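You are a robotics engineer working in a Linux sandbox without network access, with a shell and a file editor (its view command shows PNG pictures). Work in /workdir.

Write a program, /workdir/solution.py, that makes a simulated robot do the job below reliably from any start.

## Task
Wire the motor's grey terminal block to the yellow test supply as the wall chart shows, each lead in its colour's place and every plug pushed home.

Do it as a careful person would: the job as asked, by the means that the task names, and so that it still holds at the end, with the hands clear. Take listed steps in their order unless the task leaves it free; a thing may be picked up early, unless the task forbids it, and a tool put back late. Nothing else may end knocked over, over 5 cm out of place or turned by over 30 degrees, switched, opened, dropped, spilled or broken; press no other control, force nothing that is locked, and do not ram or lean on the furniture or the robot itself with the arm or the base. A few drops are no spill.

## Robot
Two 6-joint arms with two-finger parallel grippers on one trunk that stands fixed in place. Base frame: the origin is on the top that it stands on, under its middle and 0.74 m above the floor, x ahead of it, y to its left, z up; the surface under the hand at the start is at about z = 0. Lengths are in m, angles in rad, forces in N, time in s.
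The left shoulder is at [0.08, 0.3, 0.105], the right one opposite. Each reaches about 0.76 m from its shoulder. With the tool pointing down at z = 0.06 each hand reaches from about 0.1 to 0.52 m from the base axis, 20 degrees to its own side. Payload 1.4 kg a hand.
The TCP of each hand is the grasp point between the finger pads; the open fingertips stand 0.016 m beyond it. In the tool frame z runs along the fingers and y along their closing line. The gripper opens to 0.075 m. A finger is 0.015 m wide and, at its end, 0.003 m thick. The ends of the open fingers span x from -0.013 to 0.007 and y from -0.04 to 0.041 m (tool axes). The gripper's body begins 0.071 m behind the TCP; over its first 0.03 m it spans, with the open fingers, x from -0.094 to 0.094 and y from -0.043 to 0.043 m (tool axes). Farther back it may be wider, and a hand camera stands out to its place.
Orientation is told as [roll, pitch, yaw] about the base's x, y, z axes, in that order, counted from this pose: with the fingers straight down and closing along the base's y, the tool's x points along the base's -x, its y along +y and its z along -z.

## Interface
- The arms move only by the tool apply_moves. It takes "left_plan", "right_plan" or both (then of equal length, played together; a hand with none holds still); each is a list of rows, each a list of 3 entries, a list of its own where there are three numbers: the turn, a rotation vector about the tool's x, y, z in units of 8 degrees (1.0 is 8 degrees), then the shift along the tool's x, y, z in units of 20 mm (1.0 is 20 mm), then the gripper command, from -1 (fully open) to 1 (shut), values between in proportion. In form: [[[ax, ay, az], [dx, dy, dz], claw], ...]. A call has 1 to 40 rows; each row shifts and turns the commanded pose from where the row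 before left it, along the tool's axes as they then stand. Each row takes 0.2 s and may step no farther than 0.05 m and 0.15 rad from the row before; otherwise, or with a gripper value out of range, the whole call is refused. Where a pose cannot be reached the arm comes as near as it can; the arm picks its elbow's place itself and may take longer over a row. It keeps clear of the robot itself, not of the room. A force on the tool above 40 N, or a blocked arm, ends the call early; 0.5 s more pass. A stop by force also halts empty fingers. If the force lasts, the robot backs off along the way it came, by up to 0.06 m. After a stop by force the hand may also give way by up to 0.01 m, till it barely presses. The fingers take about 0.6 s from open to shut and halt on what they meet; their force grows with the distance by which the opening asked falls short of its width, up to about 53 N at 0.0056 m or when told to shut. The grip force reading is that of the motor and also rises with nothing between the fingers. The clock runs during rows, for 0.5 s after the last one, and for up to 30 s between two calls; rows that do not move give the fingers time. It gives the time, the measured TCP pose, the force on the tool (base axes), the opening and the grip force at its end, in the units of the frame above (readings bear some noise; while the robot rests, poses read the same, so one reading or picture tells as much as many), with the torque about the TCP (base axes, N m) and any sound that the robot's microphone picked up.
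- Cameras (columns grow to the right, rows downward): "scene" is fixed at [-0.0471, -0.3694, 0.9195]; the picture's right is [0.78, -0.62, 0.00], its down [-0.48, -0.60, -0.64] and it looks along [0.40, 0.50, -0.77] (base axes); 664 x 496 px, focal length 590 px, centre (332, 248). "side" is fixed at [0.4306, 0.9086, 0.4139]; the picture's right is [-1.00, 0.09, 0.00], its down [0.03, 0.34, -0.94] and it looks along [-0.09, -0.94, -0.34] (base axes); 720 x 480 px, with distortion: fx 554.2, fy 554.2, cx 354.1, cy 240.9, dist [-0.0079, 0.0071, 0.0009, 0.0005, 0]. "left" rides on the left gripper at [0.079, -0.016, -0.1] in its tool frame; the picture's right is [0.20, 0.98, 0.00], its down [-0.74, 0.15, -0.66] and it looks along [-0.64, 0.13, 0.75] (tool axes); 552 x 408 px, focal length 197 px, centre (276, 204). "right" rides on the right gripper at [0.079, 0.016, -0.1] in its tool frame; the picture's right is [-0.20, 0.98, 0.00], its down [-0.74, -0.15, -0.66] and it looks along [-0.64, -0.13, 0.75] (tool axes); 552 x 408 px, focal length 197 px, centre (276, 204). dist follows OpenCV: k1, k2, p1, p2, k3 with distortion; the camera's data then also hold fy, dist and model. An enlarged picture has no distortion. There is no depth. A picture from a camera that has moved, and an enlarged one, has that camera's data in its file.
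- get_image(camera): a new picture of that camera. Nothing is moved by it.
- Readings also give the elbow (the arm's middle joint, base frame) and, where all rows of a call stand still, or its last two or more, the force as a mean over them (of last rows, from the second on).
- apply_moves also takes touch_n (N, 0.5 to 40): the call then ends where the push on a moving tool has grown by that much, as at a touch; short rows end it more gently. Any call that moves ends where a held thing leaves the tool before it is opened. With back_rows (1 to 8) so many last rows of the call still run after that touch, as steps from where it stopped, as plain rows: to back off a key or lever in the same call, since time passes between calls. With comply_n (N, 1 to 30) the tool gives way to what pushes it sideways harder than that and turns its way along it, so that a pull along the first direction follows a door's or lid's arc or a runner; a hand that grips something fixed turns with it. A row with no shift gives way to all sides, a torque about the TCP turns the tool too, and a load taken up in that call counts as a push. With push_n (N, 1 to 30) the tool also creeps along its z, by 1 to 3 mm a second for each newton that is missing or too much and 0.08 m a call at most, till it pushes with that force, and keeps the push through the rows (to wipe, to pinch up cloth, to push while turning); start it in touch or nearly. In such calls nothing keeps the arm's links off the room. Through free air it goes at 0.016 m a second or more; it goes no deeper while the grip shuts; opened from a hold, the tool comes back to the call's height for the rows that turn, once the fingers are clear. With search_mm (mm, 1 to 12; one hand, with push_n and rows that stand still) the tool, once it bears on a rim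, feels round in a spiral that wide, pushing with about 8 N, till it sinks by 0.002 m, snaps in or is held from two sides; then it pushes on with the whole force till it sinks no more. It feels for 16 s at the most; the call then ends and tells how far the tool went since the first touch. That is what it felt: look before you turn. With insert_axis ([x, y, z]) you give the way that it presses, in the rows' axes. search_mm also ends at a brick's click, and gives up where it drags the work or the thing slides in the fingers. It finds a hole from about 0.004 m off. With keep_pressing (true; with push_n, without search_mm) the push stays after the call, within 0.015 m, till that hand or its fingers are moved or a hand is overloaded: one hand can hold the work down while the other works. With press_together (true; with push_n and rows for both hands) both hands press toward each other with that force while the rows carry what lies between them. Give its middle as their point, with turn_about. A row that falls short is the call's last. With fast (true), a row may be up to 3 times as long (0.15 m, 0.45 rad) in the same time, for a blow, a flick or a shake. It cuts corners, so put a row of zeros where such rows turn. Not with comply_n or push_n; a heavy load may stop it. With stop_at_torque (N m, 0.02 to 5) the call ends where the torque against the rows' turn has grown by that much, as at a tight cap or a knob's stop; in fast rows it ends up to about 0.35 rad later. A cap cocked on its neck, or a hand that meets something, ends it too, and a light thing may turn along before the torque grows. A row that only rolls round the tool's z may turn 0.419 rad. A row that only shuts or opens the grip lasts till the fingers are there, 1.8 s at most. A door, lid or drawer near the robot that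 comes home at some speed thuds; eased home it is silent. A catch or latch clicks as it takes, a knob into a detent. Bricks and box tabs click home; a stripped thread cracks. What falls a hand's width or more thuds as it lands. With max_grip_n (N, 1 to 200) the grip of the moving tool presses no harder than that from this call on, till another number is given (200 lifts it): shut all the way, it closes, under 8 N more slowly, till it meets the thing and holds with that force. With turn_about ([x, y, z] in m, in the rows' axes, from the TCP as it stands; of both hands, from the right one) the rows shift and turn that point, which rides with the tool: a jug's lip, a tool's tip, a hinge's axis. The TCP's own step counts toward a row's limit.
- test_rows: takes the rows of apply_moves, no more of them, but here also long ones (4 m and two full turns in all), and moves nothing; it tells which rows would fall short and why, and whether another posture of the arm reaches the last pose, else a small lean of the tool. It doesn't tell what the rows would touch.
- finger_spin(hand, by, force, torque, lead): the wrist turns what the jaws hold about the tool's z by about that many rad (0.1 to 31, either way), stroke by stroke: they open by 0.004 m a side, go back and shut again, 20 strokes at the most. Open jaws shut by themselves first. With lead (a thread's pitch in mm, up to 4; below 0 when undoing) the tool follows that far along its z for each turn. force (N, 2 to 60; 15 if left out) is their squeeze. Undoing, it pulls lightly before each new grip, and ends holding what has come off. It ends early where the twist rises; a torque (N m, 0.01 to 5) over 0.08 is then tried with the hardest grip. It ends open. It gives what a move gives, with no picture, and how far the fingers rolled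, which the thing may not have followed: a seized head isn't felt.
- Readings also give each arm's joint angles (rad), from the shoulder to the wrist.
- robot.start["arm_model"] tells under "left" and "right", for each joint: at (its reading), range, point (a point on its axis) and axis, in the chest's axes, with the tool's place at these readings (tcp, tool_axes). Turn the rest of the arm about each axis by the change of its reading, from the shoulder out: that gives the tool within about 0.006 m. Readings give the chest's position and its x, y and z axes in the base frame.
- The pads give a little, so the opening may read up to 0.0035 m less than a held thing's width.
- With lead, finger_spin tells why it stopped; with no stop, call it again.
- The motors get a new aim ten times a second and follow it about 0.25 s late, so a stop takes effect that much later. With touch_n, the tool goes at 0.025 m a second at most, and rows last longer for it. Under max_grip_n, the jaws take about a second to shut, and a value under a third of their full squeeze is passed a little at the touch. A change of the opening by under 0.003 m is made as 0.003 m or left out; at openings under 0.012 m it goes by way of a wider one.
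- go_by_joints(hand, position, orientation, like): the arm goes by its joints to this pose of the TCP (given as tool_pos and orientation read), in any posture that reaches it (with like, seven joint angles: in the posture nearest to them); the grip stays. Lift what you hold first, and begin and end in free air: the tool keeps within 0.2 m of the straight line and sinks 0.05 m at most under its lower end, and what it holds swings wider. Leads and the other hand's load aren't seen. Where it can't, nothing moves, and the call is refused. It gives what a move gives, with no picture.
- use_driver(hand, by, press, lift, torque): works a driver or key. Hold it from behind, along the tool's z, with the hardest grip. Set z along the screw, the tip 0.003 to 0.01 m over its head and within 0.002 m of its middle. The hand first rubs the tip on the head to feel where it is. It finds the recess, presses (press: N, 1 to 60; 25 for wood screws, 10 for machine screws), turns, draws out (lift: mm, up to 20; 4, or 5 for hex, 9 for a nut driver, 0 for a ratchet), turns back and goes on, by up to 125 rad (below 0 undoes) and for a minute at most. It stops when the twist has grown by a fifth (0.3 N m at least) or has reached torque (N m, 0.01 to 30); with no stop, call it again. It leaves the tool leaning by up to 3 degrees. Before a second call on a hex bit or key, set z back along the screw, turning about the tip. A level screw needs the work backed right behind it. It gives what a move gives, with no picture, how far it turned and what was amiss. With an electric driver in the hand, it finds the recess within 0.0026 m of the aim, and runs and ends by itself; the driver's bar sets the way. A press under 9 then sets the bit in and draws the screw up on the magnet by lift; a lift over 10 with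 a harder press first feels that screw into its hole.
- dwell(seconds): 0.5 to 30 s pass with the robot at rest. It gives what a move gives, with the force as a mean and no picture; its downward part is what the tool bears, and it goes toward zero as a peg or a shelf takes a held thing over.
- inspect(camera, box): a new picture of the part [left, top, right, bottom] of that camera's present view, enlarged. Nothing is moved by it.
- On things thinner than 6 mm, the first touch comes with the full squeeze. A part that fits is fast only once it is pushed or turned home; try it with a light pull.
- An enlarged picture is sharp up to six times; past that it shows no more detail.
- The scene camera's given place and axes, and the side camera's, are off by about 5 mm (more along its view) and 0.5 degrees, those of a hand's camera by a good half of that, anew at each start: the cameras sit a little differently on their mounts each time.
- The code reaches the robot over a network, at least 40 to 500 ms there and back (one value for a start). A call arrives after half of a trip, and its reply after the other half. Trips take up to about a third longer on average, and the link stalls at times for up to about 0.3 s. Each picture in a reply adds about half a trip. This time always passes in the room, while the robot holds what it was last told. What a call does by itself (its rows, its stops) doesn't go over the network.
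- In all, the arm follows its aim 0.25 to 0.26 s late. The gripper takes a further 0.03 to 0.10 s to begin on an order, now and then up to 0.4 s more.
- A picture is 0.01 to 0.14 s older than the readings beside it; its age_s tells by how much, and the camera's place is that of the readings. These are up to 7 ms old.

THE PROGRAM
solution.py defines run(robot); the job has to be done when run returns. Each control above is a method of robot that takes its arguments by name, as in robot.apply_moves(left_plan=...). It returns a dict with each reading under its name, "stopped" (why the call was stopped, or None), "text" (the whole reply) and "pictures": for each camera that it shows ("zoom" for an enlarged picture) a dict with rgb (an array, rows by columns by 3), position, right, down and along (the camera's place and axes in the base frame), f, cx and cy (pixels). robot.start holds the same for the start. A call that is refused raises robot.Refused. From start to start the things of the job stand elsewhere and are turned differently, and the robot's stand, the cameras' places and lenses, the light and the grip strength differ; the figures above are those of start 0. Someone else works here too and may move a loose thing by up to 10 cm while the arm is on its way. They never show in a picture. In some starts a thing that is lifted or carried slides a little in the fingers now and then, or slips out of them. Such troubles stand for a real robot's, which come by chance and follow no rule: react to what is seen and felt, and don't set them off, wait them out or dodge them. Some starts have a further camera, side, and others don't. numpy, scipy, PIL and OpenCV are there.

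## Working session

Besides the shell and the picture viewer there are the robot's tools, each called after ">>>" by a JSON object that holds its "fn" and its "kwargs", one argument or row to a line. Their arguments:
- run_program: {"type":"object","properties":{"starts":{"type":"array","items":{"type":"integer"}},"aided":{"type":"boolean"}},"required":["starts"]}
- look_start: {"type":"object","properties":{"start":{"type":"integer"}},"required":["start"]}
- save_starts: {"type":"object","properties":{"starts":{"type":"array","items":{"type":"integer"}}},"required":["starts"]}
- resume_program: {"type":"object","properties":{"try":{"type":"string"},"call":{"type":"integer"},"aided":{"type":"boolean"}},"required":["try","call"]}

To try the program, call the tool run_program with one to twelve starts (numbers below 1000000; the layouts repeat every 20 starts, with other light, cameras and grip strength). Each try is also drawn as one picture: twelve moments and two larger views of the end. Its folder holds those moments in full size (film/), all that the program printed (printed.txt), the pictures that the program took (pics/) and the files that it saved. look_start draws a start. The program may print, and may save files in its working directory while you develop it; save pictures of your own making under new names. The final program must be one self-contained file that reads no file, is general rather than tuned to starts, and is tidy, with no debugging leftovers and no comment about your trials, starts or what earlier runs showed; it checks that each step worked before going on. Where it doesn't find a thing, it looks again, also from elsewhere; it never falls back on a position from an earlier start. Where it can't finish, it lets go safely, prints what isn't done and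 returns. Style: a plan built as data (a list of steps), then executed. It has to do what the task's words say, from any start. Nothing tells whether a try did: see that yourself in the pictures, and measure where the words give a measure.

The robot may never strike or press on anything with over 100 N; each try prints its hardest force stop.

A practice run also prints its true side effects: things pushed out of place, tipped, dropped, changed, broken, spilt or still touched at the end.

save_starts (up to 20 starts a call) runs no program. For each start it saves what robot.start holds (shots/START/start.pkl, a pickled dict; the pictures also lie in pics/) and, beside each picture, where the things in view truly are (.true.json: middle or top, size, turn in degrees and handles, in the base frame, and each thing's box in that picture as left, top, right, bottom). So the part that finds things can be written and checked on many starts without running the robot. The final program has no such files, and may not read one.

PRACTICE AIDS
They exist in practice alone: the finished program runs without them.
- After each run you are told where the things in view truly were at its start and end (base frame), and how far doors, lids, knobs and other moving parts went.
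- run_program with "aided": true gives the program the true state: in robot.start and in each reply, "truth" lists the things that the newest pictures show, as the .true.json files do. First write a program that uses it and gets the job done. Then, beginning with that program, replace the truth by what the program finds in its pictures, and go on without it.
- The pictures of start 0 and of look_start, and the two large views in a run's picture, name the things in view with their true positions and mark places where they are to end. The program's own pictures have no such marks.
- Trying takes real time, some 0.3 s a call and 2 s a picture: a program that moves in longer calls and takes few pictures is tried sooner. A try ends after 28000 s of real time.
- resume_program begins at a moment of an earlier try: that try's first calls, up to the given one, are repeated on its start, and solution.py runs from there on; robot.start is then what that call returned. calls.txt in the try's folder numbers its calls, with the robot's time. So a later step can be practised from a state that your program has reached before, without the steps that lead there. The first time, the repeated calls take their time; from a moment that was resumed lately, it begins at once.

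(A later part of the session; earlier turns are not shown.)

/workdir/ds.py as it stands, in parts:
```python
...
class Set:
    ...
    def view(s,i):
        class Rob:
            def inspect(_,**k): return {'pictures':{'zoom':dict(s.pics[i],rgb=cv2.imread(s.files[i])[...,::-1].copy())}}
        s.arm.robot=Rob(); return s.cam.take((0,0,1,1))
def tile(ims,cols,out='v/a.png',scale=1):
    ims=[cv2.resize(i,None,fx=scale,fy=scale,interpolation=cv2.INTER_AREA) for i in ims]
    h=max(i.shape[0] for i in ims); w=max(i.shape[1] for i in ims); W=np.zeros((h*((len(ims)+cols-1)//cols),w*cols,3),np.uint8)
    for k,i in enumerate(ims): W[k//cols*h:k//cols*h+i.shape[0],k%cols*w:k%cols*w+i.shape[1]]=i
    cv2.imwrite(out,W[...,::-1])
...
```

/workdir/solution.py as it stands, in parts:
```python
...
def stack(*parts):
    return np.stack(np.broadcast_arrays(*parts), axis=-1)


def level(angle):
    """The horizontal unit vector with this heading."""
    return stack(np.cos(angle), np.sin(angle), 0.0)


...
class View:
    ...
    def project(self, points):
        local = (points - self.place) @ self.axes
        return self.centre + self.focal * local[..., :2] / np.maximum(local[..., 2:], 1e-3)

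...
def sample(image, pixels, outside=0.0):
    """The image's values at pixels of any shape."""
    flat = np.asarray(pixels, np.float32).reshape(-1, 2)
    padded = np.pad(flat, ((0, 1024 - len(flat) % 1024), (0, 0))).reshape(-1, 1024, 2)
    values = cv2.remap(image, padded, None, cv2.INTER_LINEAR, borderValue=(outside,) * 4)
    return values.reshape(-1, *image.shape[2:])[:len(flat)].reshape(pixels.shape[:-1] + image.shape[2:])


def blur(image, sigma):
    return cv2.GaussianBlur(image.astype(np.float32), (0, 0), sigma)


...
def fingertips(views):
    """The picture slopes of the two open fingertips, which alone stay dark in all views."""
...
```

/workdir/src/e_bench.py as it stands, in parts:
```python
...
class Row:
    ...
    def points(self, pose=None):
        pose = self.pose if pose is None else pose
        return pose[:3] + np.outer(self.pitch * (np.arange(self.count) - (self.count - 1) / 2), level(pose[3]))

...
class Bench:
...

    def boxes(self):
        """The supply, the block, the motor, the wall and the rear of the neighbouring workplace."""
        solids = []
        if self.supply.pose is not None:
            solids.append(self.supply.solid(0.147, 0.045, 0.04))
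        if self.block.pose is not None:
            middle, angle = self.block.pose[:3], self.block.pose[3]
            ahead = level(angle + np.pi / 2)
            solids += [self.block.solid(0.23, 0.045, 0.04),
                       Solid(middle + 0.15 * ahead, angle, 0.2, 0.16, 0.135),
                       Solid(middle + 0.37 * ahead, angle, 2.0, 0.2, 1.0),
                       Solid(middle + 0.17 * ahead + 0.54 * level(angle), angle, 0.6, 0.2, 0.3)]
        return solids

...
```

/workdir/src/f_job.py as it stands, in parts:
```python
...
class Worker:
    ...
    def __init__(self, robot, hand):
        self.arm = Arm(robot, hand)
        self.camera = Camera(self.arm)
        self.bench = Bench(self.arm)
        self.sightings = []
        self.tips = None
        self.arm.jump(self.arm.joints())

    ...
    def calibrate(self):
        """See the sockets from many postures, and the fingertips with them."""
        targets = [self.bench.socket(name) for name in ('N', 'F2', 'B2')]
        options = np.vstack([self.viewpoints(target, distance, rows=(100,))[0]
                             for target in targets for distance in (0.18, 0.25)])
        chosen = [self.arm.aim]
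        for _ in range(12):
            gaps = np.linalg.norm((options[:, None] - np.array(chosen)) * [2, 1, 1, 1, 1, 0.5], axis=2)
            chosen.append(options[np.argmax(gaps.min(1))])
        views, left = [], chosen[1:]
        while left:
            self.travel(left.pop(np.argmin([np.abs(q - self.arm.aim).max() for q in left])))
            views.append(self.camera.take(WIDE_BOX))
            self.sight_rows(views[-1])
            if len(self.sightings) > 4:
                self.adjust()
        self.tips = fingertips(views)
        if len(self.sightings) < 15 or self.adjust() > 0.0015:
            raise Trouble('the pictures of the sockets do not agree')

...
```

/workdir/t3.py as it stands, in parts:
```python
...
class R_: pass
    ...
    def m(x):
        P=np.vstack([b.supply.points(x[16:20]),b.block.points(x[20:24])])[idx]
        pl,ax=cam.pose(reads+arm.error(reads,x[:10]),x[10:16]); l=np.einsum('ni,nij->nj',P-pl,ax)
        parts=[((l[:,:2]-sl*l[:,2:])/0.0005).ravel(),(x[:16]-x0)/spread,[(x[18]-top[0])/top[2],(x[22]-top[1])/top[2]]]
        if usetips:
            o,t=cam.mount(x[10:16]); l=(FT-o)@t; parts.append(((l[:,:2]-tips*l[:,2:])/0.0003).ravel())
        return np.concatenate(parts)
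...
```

View /workdir/v/a.png

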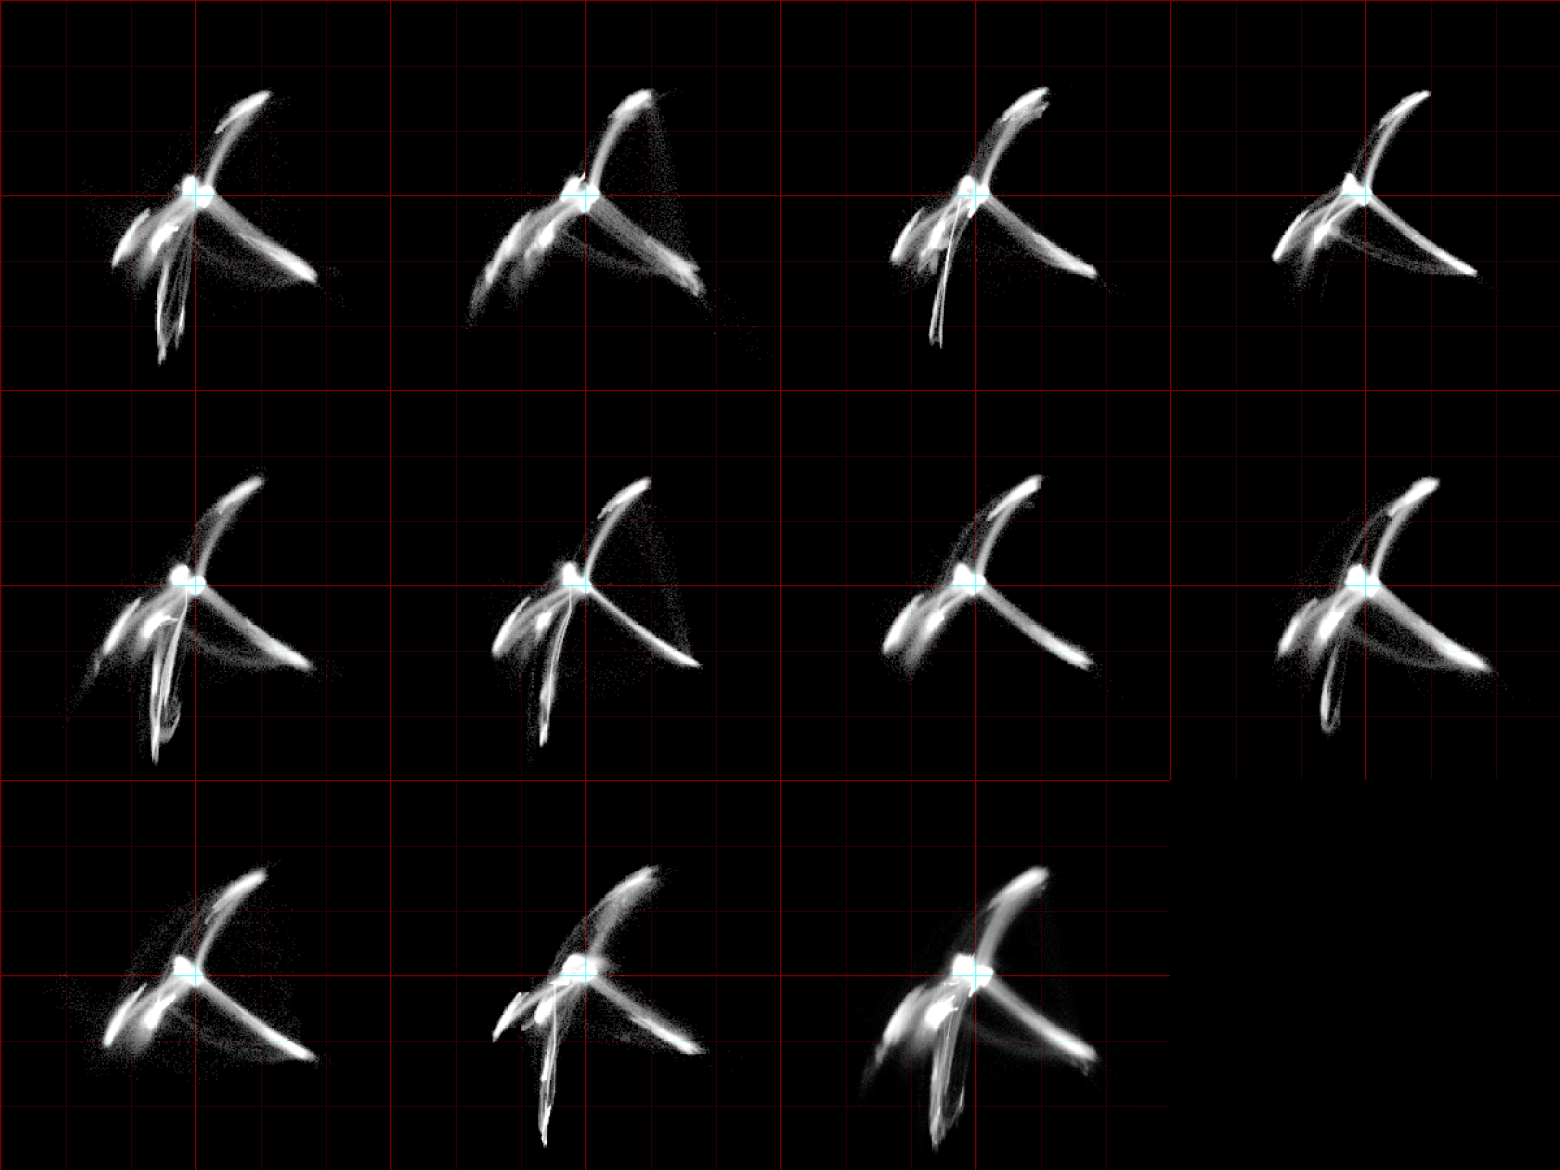

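```bash
cd /workdir && cat > src/d_plug.py <<'EOF'
# ---------------------------------------------------------------------------- colours and plugs

COLOURS = ('brown', 'blue', 'black', 'green')


def tints(rgb):
    """The logarithms of green over red, of green over blue, and of the brightness."""
    red, green, blue = np.log(np.moveaxis(blur(rgb, 0.8), -1, 0) + 6)
    return stack(green - red, green - blue, (red + green + blue) / 3)


def ramp(value, low, high):
    return np.clip((value - low) / (high - low), 0, 1).astype(np.float32)


def paint(view, white, scale):
    """For each colour of lead, and for wood, how surely each pixel shows it (0 to 1)."""
    a, b, light = np.moveaxis(tints(view.rgb) - np.r_[white, 0].astype(np.float32), -1, 0)
    size = int(0.024 * scale) | 1
    dark = cv2.morphologyEx(light, cv2.MORPH_CLOSE, np.ones((size, size), np.uint8)) - light
    return {
        'brown': np.minimum(ramp(-a - 0.5 * b, 0.02, 0.1), ramp(-a, 0.1, 0.28)),
        'blue': ramp(-b, 0.08, 0.42),
        'green': np.minimum(ramp(a, 0.25, 0.55), ramp(b, 0.1, 0.3)),
        'black': np.minimum(ramp(dark - 2.5 * (a + b), -0.1, 0.4) * ramp(dark, 0.15, 0.4),
                            ramp(np.hypot(a, b), 0.28, 0.16)),
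        'wood': np.min([ramp(-a - 0.5 * b, 0.08, 0.02), ramp(b, 0.15, 0.3), ramp(b, 0.95, 0.8), ramp(a, 0.05, -0.03)], 0)}


EOF
python3 - <<'EOF'
p='/workdir/src/f_job.py'; s=open(p).read()
s=s.replace("""        self.tips = fingertips(views)
""","""        self.tips = fingertips(views)
        self.white = self.bench.white(views)
""").replace("        self.tips = None\n","        self.tips = self.white = None\n")
open(p,'w').write(s)
p='/workdir/src/e_bench.py'; s=open(p).read()
s=s.replace("""    def boxes(self):
""","""    def white(self, views):
        \"\"\"The tint that the grey block's top has in these views.\"\"\"
        top = self.block.points()[:, None] + 0.013 * level(np.arange(8) * np.pi / 4)
        values = np.concatenate([sample(tints(view.rgb), view.project(top), np.nan) for view in views]).reshape(-1, 3)
        return np.median(values[values[:, 2] < np.log(235), :2], axis=0)

    def boxes(self):
""")
open(p,'w').write(s)
EOF
cat > mk.sh <<'EOF'
cd /workdir; cat src/[a-y]_*.py > prog.py; cat prog.py src/${1:-z_dev}.py > solution.py
EOF
bash mk.sh z_data
cat > t6.py <<'EOF'
from ds import *
import sys
COL={'brown':(255,110,0),'blue':(40,80,255),'green':(0,255,0),'black':(255,0,255),'wood':(160,160,60)}
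def show(m):
    return np.uint8(np.clip(sum(m[k][...,None]*np.array(c) for k,c in COL.items()),0,255))
if __name__=='__main__':
  ims=[]
  for run in runs:
    d=Set(run); white=d.bench.white([d.view(i) for i in d.calib])
    vs=[d.view(i) for i in d.survey]; ms=[paint(v,white,v.focal/0.27) for v in vs]
    k=np.argsort([-(m['black'].sum()*0+ (m['green'].sum()+m['blue'].sum())) for m in ms])[[0,2]]
    for j in k: ims+=[vs[j].rgb,show(ms[j])]
    t,ix=[c for c in d.close if 'black' in c[0]['name']][0]; v=d.view(ix[1]); ims+=[v.rgb,show(paint(v,white,v.focal/0.2))]
  tile(ims,6,scale=0.5)
EOF
python3 t6.py
```

```text
(no output)
```

View /workdir/v/a.png

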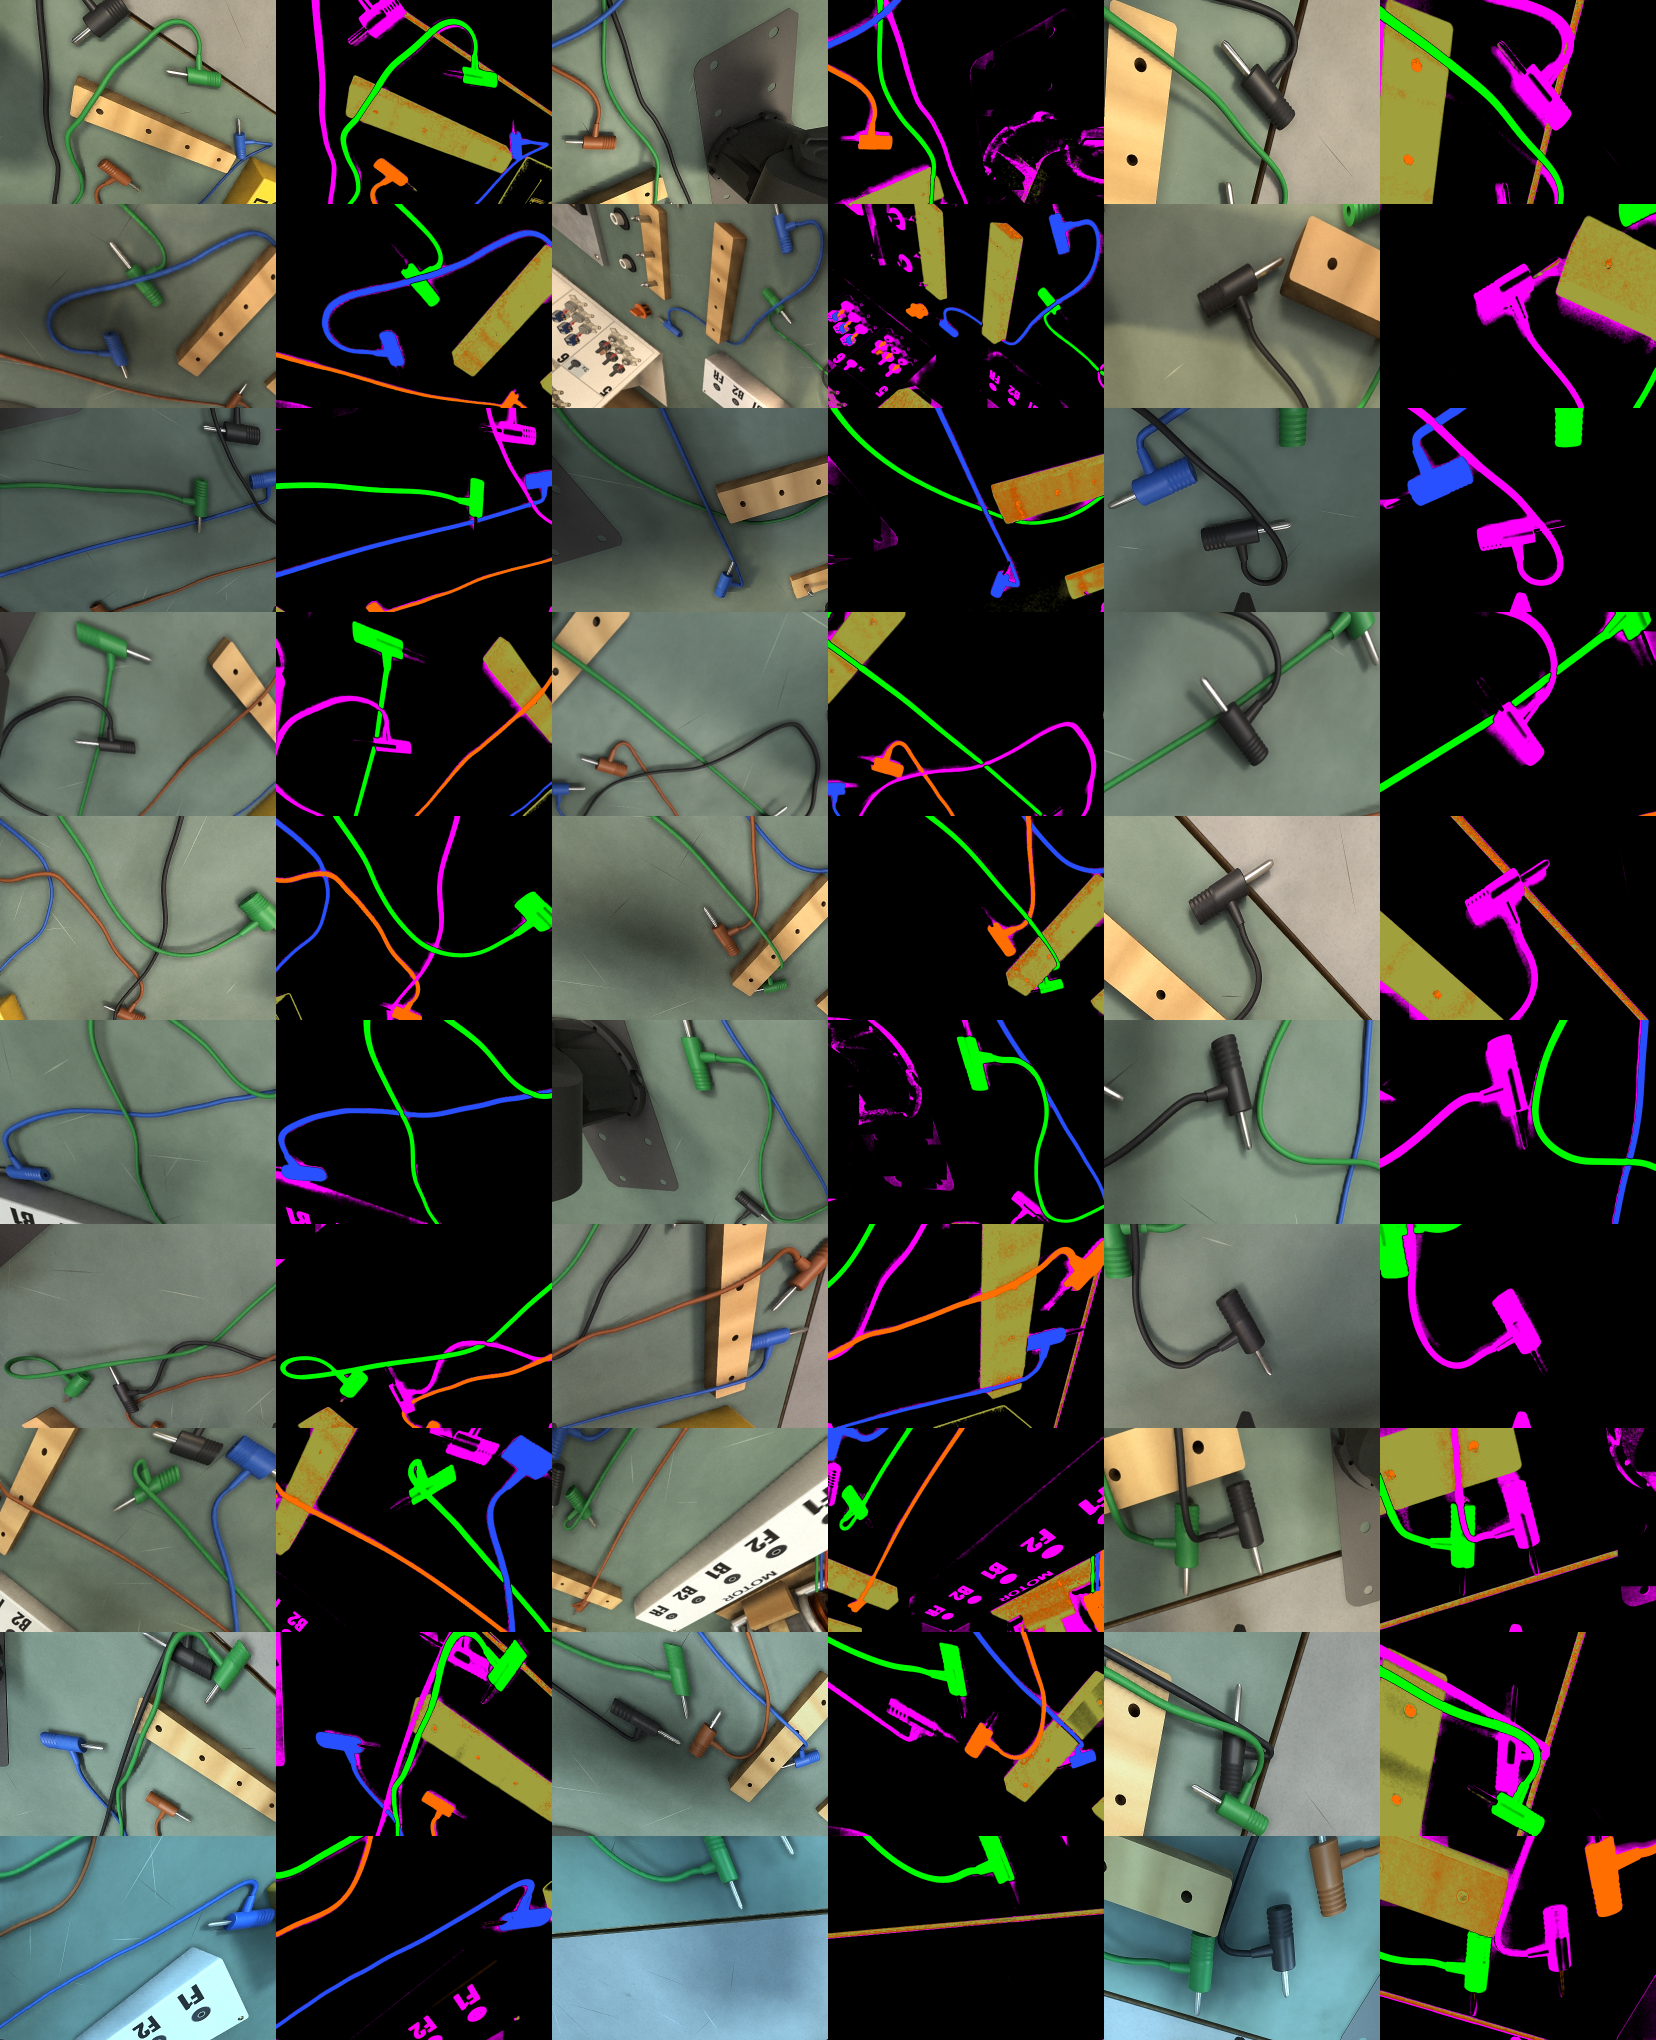

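```bash
cd /workdir; ls; wc -l src/*; cat mk.sh; cat src/a_head.py src/b_arm.py
```

```text
__pycache__
an1.py
an2.py
an3.py
ds.py
harness.py
lib.py
mk.sh
mont.py
obs0.pkl
obs1.pkl
obs3.pkl
pics
prog.py
runs
shots
solution.py
src
start0
t1.py
t2.py
t3.py
t4.py
t5.py
t6.py
v
   81 src/a_head.py
  179 src/b_arm.py
  126 src/c_view.py
   29 src/d_plug.py
   86 src/e_bench.py
  194 src/f_job.py
   48 src/z_data.py
  743 total
cd /workdir; cat src/[a-y]_*.py > prog.py; cat prog.py src/${1:-z_dev}.py > solution.py
"""Wire the motor's terminal block to the test supply as the wall chart shows.

One arm does the work. It calibrates itself on the sockets, then takes the plugs one by one:
it picks a plug up by its rear end, turns it upright in the fingers by leaning its pin on the
side of a wooden rack, guides the pin into its socket by eye and pushes it home.
"""
from collections import namedtuple
from itertools import product

import cv2
import numpy as np
from scipy.optimize import least_squares
from scipy.spatial.transform import Rotation

# The parts' dimensions (m).
SOCKET_PITCH, DISC_RADIUS, RING_HEIGHT = 0.042, 0.008, 0.0008
SUPPLY_TOP, BLOCK_TOP = 0.055, 0.040
RACK_TOP, RACK_LENGTH, RACK_WIDTH, RACK_PITCH = 0.024, 0.15, 0.025, 0.038
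BODY_RADIUS, BODY_LENGTH, PIN_RADIUS, PIN_LENGTH = 0.00645, 0.031, 0.002, 0.018
BOSS_FROM_REAR, BOSS_REACH, BOSS_RADIUS = 0.020, 0.0155, 0.003
CORD_LENGTH = 0.42

SOCKETS = ('L', 'N', 'E', 'F1', 'F2', 'B1', 'B2', 'FR')
UP = np.array([0.0, 0.0, 1.0])


class Trouble(Exception):
    """A step did not work out."""


# ---------------------------------------------------------------------------- geometry

def unit(v):
    return v / np.linalg.norm(v, axis=-1, keepdims=True)


def dot(a, b):
    return np.sum(a * b, axis=-1)


def apply(matrix, vector):
    return np.einsum('...ij,...j->...i', matrix, np.asarray(vector, float))


def stack(*parts):
    return np.stack(np.broadcast_arrays(*parts), axis=-1)


def level(angle):
    """The horizontal unit vector with this heading."""
    return stack(np.cos(angle), np.sin(angle), 0.0)


def heading(v):
    return np.arctan2(v[..., 1], v[..., 0])


def turn(axis, angle):
    """Rotation matrices about the x (0), y (1) or z (2) axis."""
    matrix = np.zeros(np.shape(angle) + (3, 3))
    i, j = (axis + 1) % 3, (axis + 2) % 3
    matrix[..., axis, axis] = 1
    matrix[..., i, i] = matrix[..., j, j] = np.cos(angle)
    matrix[..., j, i] = np.sin(angle)
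    matrix[..., i, j] = -np.sin(angle)
    return matrix


def from_vector(vector):
    return Rotation.from_rotvec(vector).as_matrix()


def to_vector(matrix):
    return Rotation.from_matrix(matrix).as_rotvec()


def grid(*values):
    """All combinations of the values, as one flat array for each."""
    return [axis.ravel() for axis in np.meshgrid(*values, indexing='ij')]


# ---------------------------------------------------------------------------- the arm

HANG = np.diag([-1.0, 1.0, -1.0])
SHOULDER, UPPER_ARM = np.array([0.02, 0, 0.105]), np.array([0, 0, 0.264])
FOREARM, WRIST_LINK = np.array([0.245, 0, 0.06]), np.array([0, 0, -0.074])
WRIST_TO_TCP = np.array([0.044, 0, 0.1663])
LOWEST = np.array([-2.58, -1.536, 0.035, -1.536, -1.536, -2.059])
HIGHEST = np.array([2.58, 2.059, 3.054, 1.536, 1.536, 2.059])
STIFFNESS = np.array([80.0, 80, 80, 10, 10, 10])
FRICTION = np.array([5, 13, 9, 10, 9, 7]) / 1000
SHAKE = np.outer([1.8, -1.6, 1.3, -1.1, 0.9, -0.7, 0.4, 0], FRICTION * [1, 1, -1, 1, -1, 1])
USUAL_ERRORS = np.r_[np.zeros(6), 0.02, 0, 0.03, 0.01]
OPEN = 0.075
FINGER = np.array([  # x, z and thickness of points on a finger's outline, in the tool frame
    (0.007, 0.016, 0.003), (-0.005, 0.016, 0.003), (0.007, 0.004, 0.005), (-0.017, 0.004, 0.005),
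    (0.008, -0.008, 0.007), (-0.029, -0.008, 0.007), (0.009, -0.022, 0.011), (-0.043, -0.022, 0.01),
    (0.011, -0.04, 0.016), (-0.06, -0.036, 0.012), (0.012, -0.058, 0.021), (-0.096, -0.046, 0.012)])
PALM = np.array([(x, y, z) for x in (-0.096, -0.042, 0.012) for y in (-0.045, 0, 0.045)
                 for z in (-0.062, -0.1)] + [(0.094, y, -0.09) for y in (-0.03, 0.03)])


class Arm:
    """One arm. Joints and poses are true ones; the calibration links them to the readings."""

    def __init__(self, robot, hand):
        self.robot, self.hand = robot, hand
        self.side = 1 if hand == 'left' else -1
        self.base = np.array([0.06, 0.3 * self.side, 0])
        self.errors = USUAL_ERRORS
        self.reply = robot.start
        self.aim = None
        self.opening = OPEN

    def links(self, q):
        """The elbow, the wrist's two joints and the tool's axes."""
        plane = turn(2, q[..., 0])
        elbow = self.base + apply(plane, SHOULDER + apply(turn(1, q[..., 1]), UPPER_ARM))
        knuckle = elbow + apply(plane @ turn(1, q[..., 1] + q[..., 2] - np.pi / 2), FOREARM)
        bent = plane @ turn(1, q[..., 1:4].sum(-1) - np.pi)
        axes = bent @ turn(0, q[..., 4]) @ turn(2, q[..., 5]) @ HANG
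        return elbow, knuckle, knuckle + apply(bent, WRIST_LINK), axes

    def forward(self, q):
        wrist, axes = self.links(q)[2:]
        return wrist + apply(axes, WRIST_TO_TCP), axes

    def inverse(self, place, axes):
        """The joints for a pose; not a number where it is out of reach."""
        wrist = place - apply(axes, WRIST_TO_TCP) - self.base
        yaw = heading(wrist)
        local = turn(2, -yaw) @ axes @ HANG
        pitch = np.arctan2(local[..., 0, 2], local[..., 2, 2])
        out = np.hypot(wrist[..., 0], wrist[..., 1]) - WRIST_LINK[2] * np.sin(pitch) - SHOULDER[0]
        high = wrist[..., 2] - WRIST_LINK[2] * np.cos(pitch) - SHOULDER[2]
        upper, fore, span = UPPER_ARM[2], np.linalg.norm(FOREARM), np.hypot(out, high)
        with np.errstate(invalid='ignore'):
            shoulder = np.arctan2(out, high) - np.arccos(
                (upper ** 2 + span ** 2 - fore ** 2) / (2 * upper * span))
            elbow = np.arctan2(FOREARM[2], FOREARM[0]) + np.arccos(
                (span ** 2 - upper ** 2 - fore ** 2) / (2 * upper * fore))
        return stack(yaw, shoulder, elbow, pitch + np.pi - shoulder - elbow,
                     np.arcsin(np.clip(-local[..., 1, 2], -1, 1)),
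                     np.arctan2(local[..., 1, 0], local[..., 1, 1]))

    def error(self, q, errors=None):
        """True minus read joints: an offset for each, and a sag under the arm's weight."""
        errors = self.errors if errors is None else errors
        elbow, knuckle, wrist, axes = self.links(q)
        out, palm = level(q[..., 0]), wrist + 0.07 * axes[..., 2]
        levers = stack(0.0, dot(elbow + knuckle - 2 * self.base, out) / 2, dot(knuckle - elbow, out),
                       dot(palm - knuckle, out), dot(wrist - palm, np.cross(UP, out)), 0.0)
        return errors[:6] + levers * np.r_[0, errors[6:], 0]

    def margin(self, q):
        """How far the joints are from their ends and the elbow from being straight (rad)."""
        read = q - self.error(q)
        room = np.minimum(read - LOWEST, HIGHEST - read).min(-1)
        return np.nan_to_num(np.minimum(room, read[..., 2] - 0.5), nan=-1.0)

    def jacobian(self, q, point):
        place, axes = self.forward(q + np.vstack([np.zeros(6), 1e-5 * np.eye(6)]))
        moved = place + apply(axes, point)
        return (moved[1:] - moved[0]).T / 1e-5

    def outline(self, q, opening):
        """Points on the hand's surface, in the base frame."""
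        x, z, thickness = FINGER.T
        points = np.vstack([stack(x, side * (opening / 2 + thickness), z) for side in (-1, 1)] + [PALM])
        place, axes = self.forward(q)
        return place[..., None, :] + points @ np.swapaxes(axes, -1, -2)

    def reading(self, name):
        return self.reply[f'{self.hand}_{name}']

    def read_pose(self):
        axes = Rotation.from_euler('xyz', self.reading('orientation')).as_matrix() @ HANG
        return np.array(self.reading('tool_pos')), axes

    def joints(self):
        read = self.inverse(*self.read_pose())
        return read + self.error(read)

    def pose(self):
        return self.forward(self.joints())

    def command(self, q):
        """The pose to ask for so that the joints truly come to q."""
        return self.forward(q - self.error(q - self.error(q)))

    def jump(self, q):
        """Go to q by the joints; the commanded pose is known afresh from there."""
        place, axes = self.command(q)
        angles = Rotation.from_matrix(axes @ HANG).as_euler('xyz')
        self.reply = self.robot.go_by_joints(
            hand=self.hand, position=place.tolist(), orientation=angles.tolist())
        self.aim = q

    def rows(self, path):
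        places, axes = self.command(np.vstack([self.aim, *path]))
        back = np.swapaxes(axes[:-1], -1, -2)
        turns = to_vector(back @ axes[1:]) / np.radians(8)
        shifts = apply(back, np.diff(places, axis=0)) / 0.02
        claw = float(1 - 2 * self.opening / OPEN)
        return [[a.tolist(), b.tolist(), claw] for a, b in zip(turns, shifts)]

    def play(self, path, **options):
        """Run through these joints, one row each, and return the replies' text."""
        text = ''
        for first in range(0, len(path), 40):
            part = path[first:first + 40]
            self.reply = self.robot.apply_moves(**{f'{self.hand}_plan': self.rows(part)}, **options)
            self.aim = part[-1]
            text += self.reply['text']
            if self.reply['stopped'] or 'out of reach' in self.reply['text']:
                reason = self.reply['stopped'] or 'out of reach'
                self.aim = self.joints()
                self.jump(self.aim)
                raise Trouble(f'the arm stopped: {reason}')
        return text

    def through(self, *goals, step=0.04, start=None):
        """A path through the goals, straight in the joints, with rows of at most step."""
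        path, last = [], self.aim if start is None else start
        for goal in goals:
            places, axes = self.forward(np.linspace(last, goal, 17))
            shift = np.linalg.norm(np.diff(places, axis=0), axis=1).max()
            spin = np.linalg.norm(to_vector(np.swapaxes(axes[:-1], 1, 2) @ axes[1:]), axis=1).max()
            count = int(16 * max(shift / step, spin / 0.14)) + 1
            path += list(np.linspace(last, goal, count + 1)[1:])
            last = goal
        return path

    def shifted(self, q, shift):
        """The joints with the tool shifted; it leans outward as far as the wrist needs."""
        place, axes = self.forward(q)
        leans = np.array([0] + [sign * angle for angle in np.arange(0.05, 0.8, 0.05) for sign in (-1, 1)])
        plane = turn(2, q[0])
        options = self.inverse(place + shift, plane @ turn(1, leans) @ plane.T @ axes)
        usable = np.flatnonzero(self.margin(options) > 0.02)
        if not usable.size:
            raise Trouble('the way is out of reach')
        return options[usable[0]]

    def line(self, q, shift, step=0.02):
        """A straight path from q."""
        count = int(np.linalg.norm(shift) / 0.02) + 1
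        goals = [self.shifted(q, shift * (k + 1) / count) for k in range(count)]
        return self.through(*goals, step=step, start=q)

    def settle(self, q, step=0.02):
        """Go to q with a fading shake, which keeps the joints' friction from holding them off it."""
        self.play(self.through(q + SHAKE[0], step=step) + list(q + SHAKE[1:]))

    def grip(self, opening, force=200):
        self.opening = opening
        self.play([self.aim], max_grip_n=force)
        return self.reading('grip_width')
```

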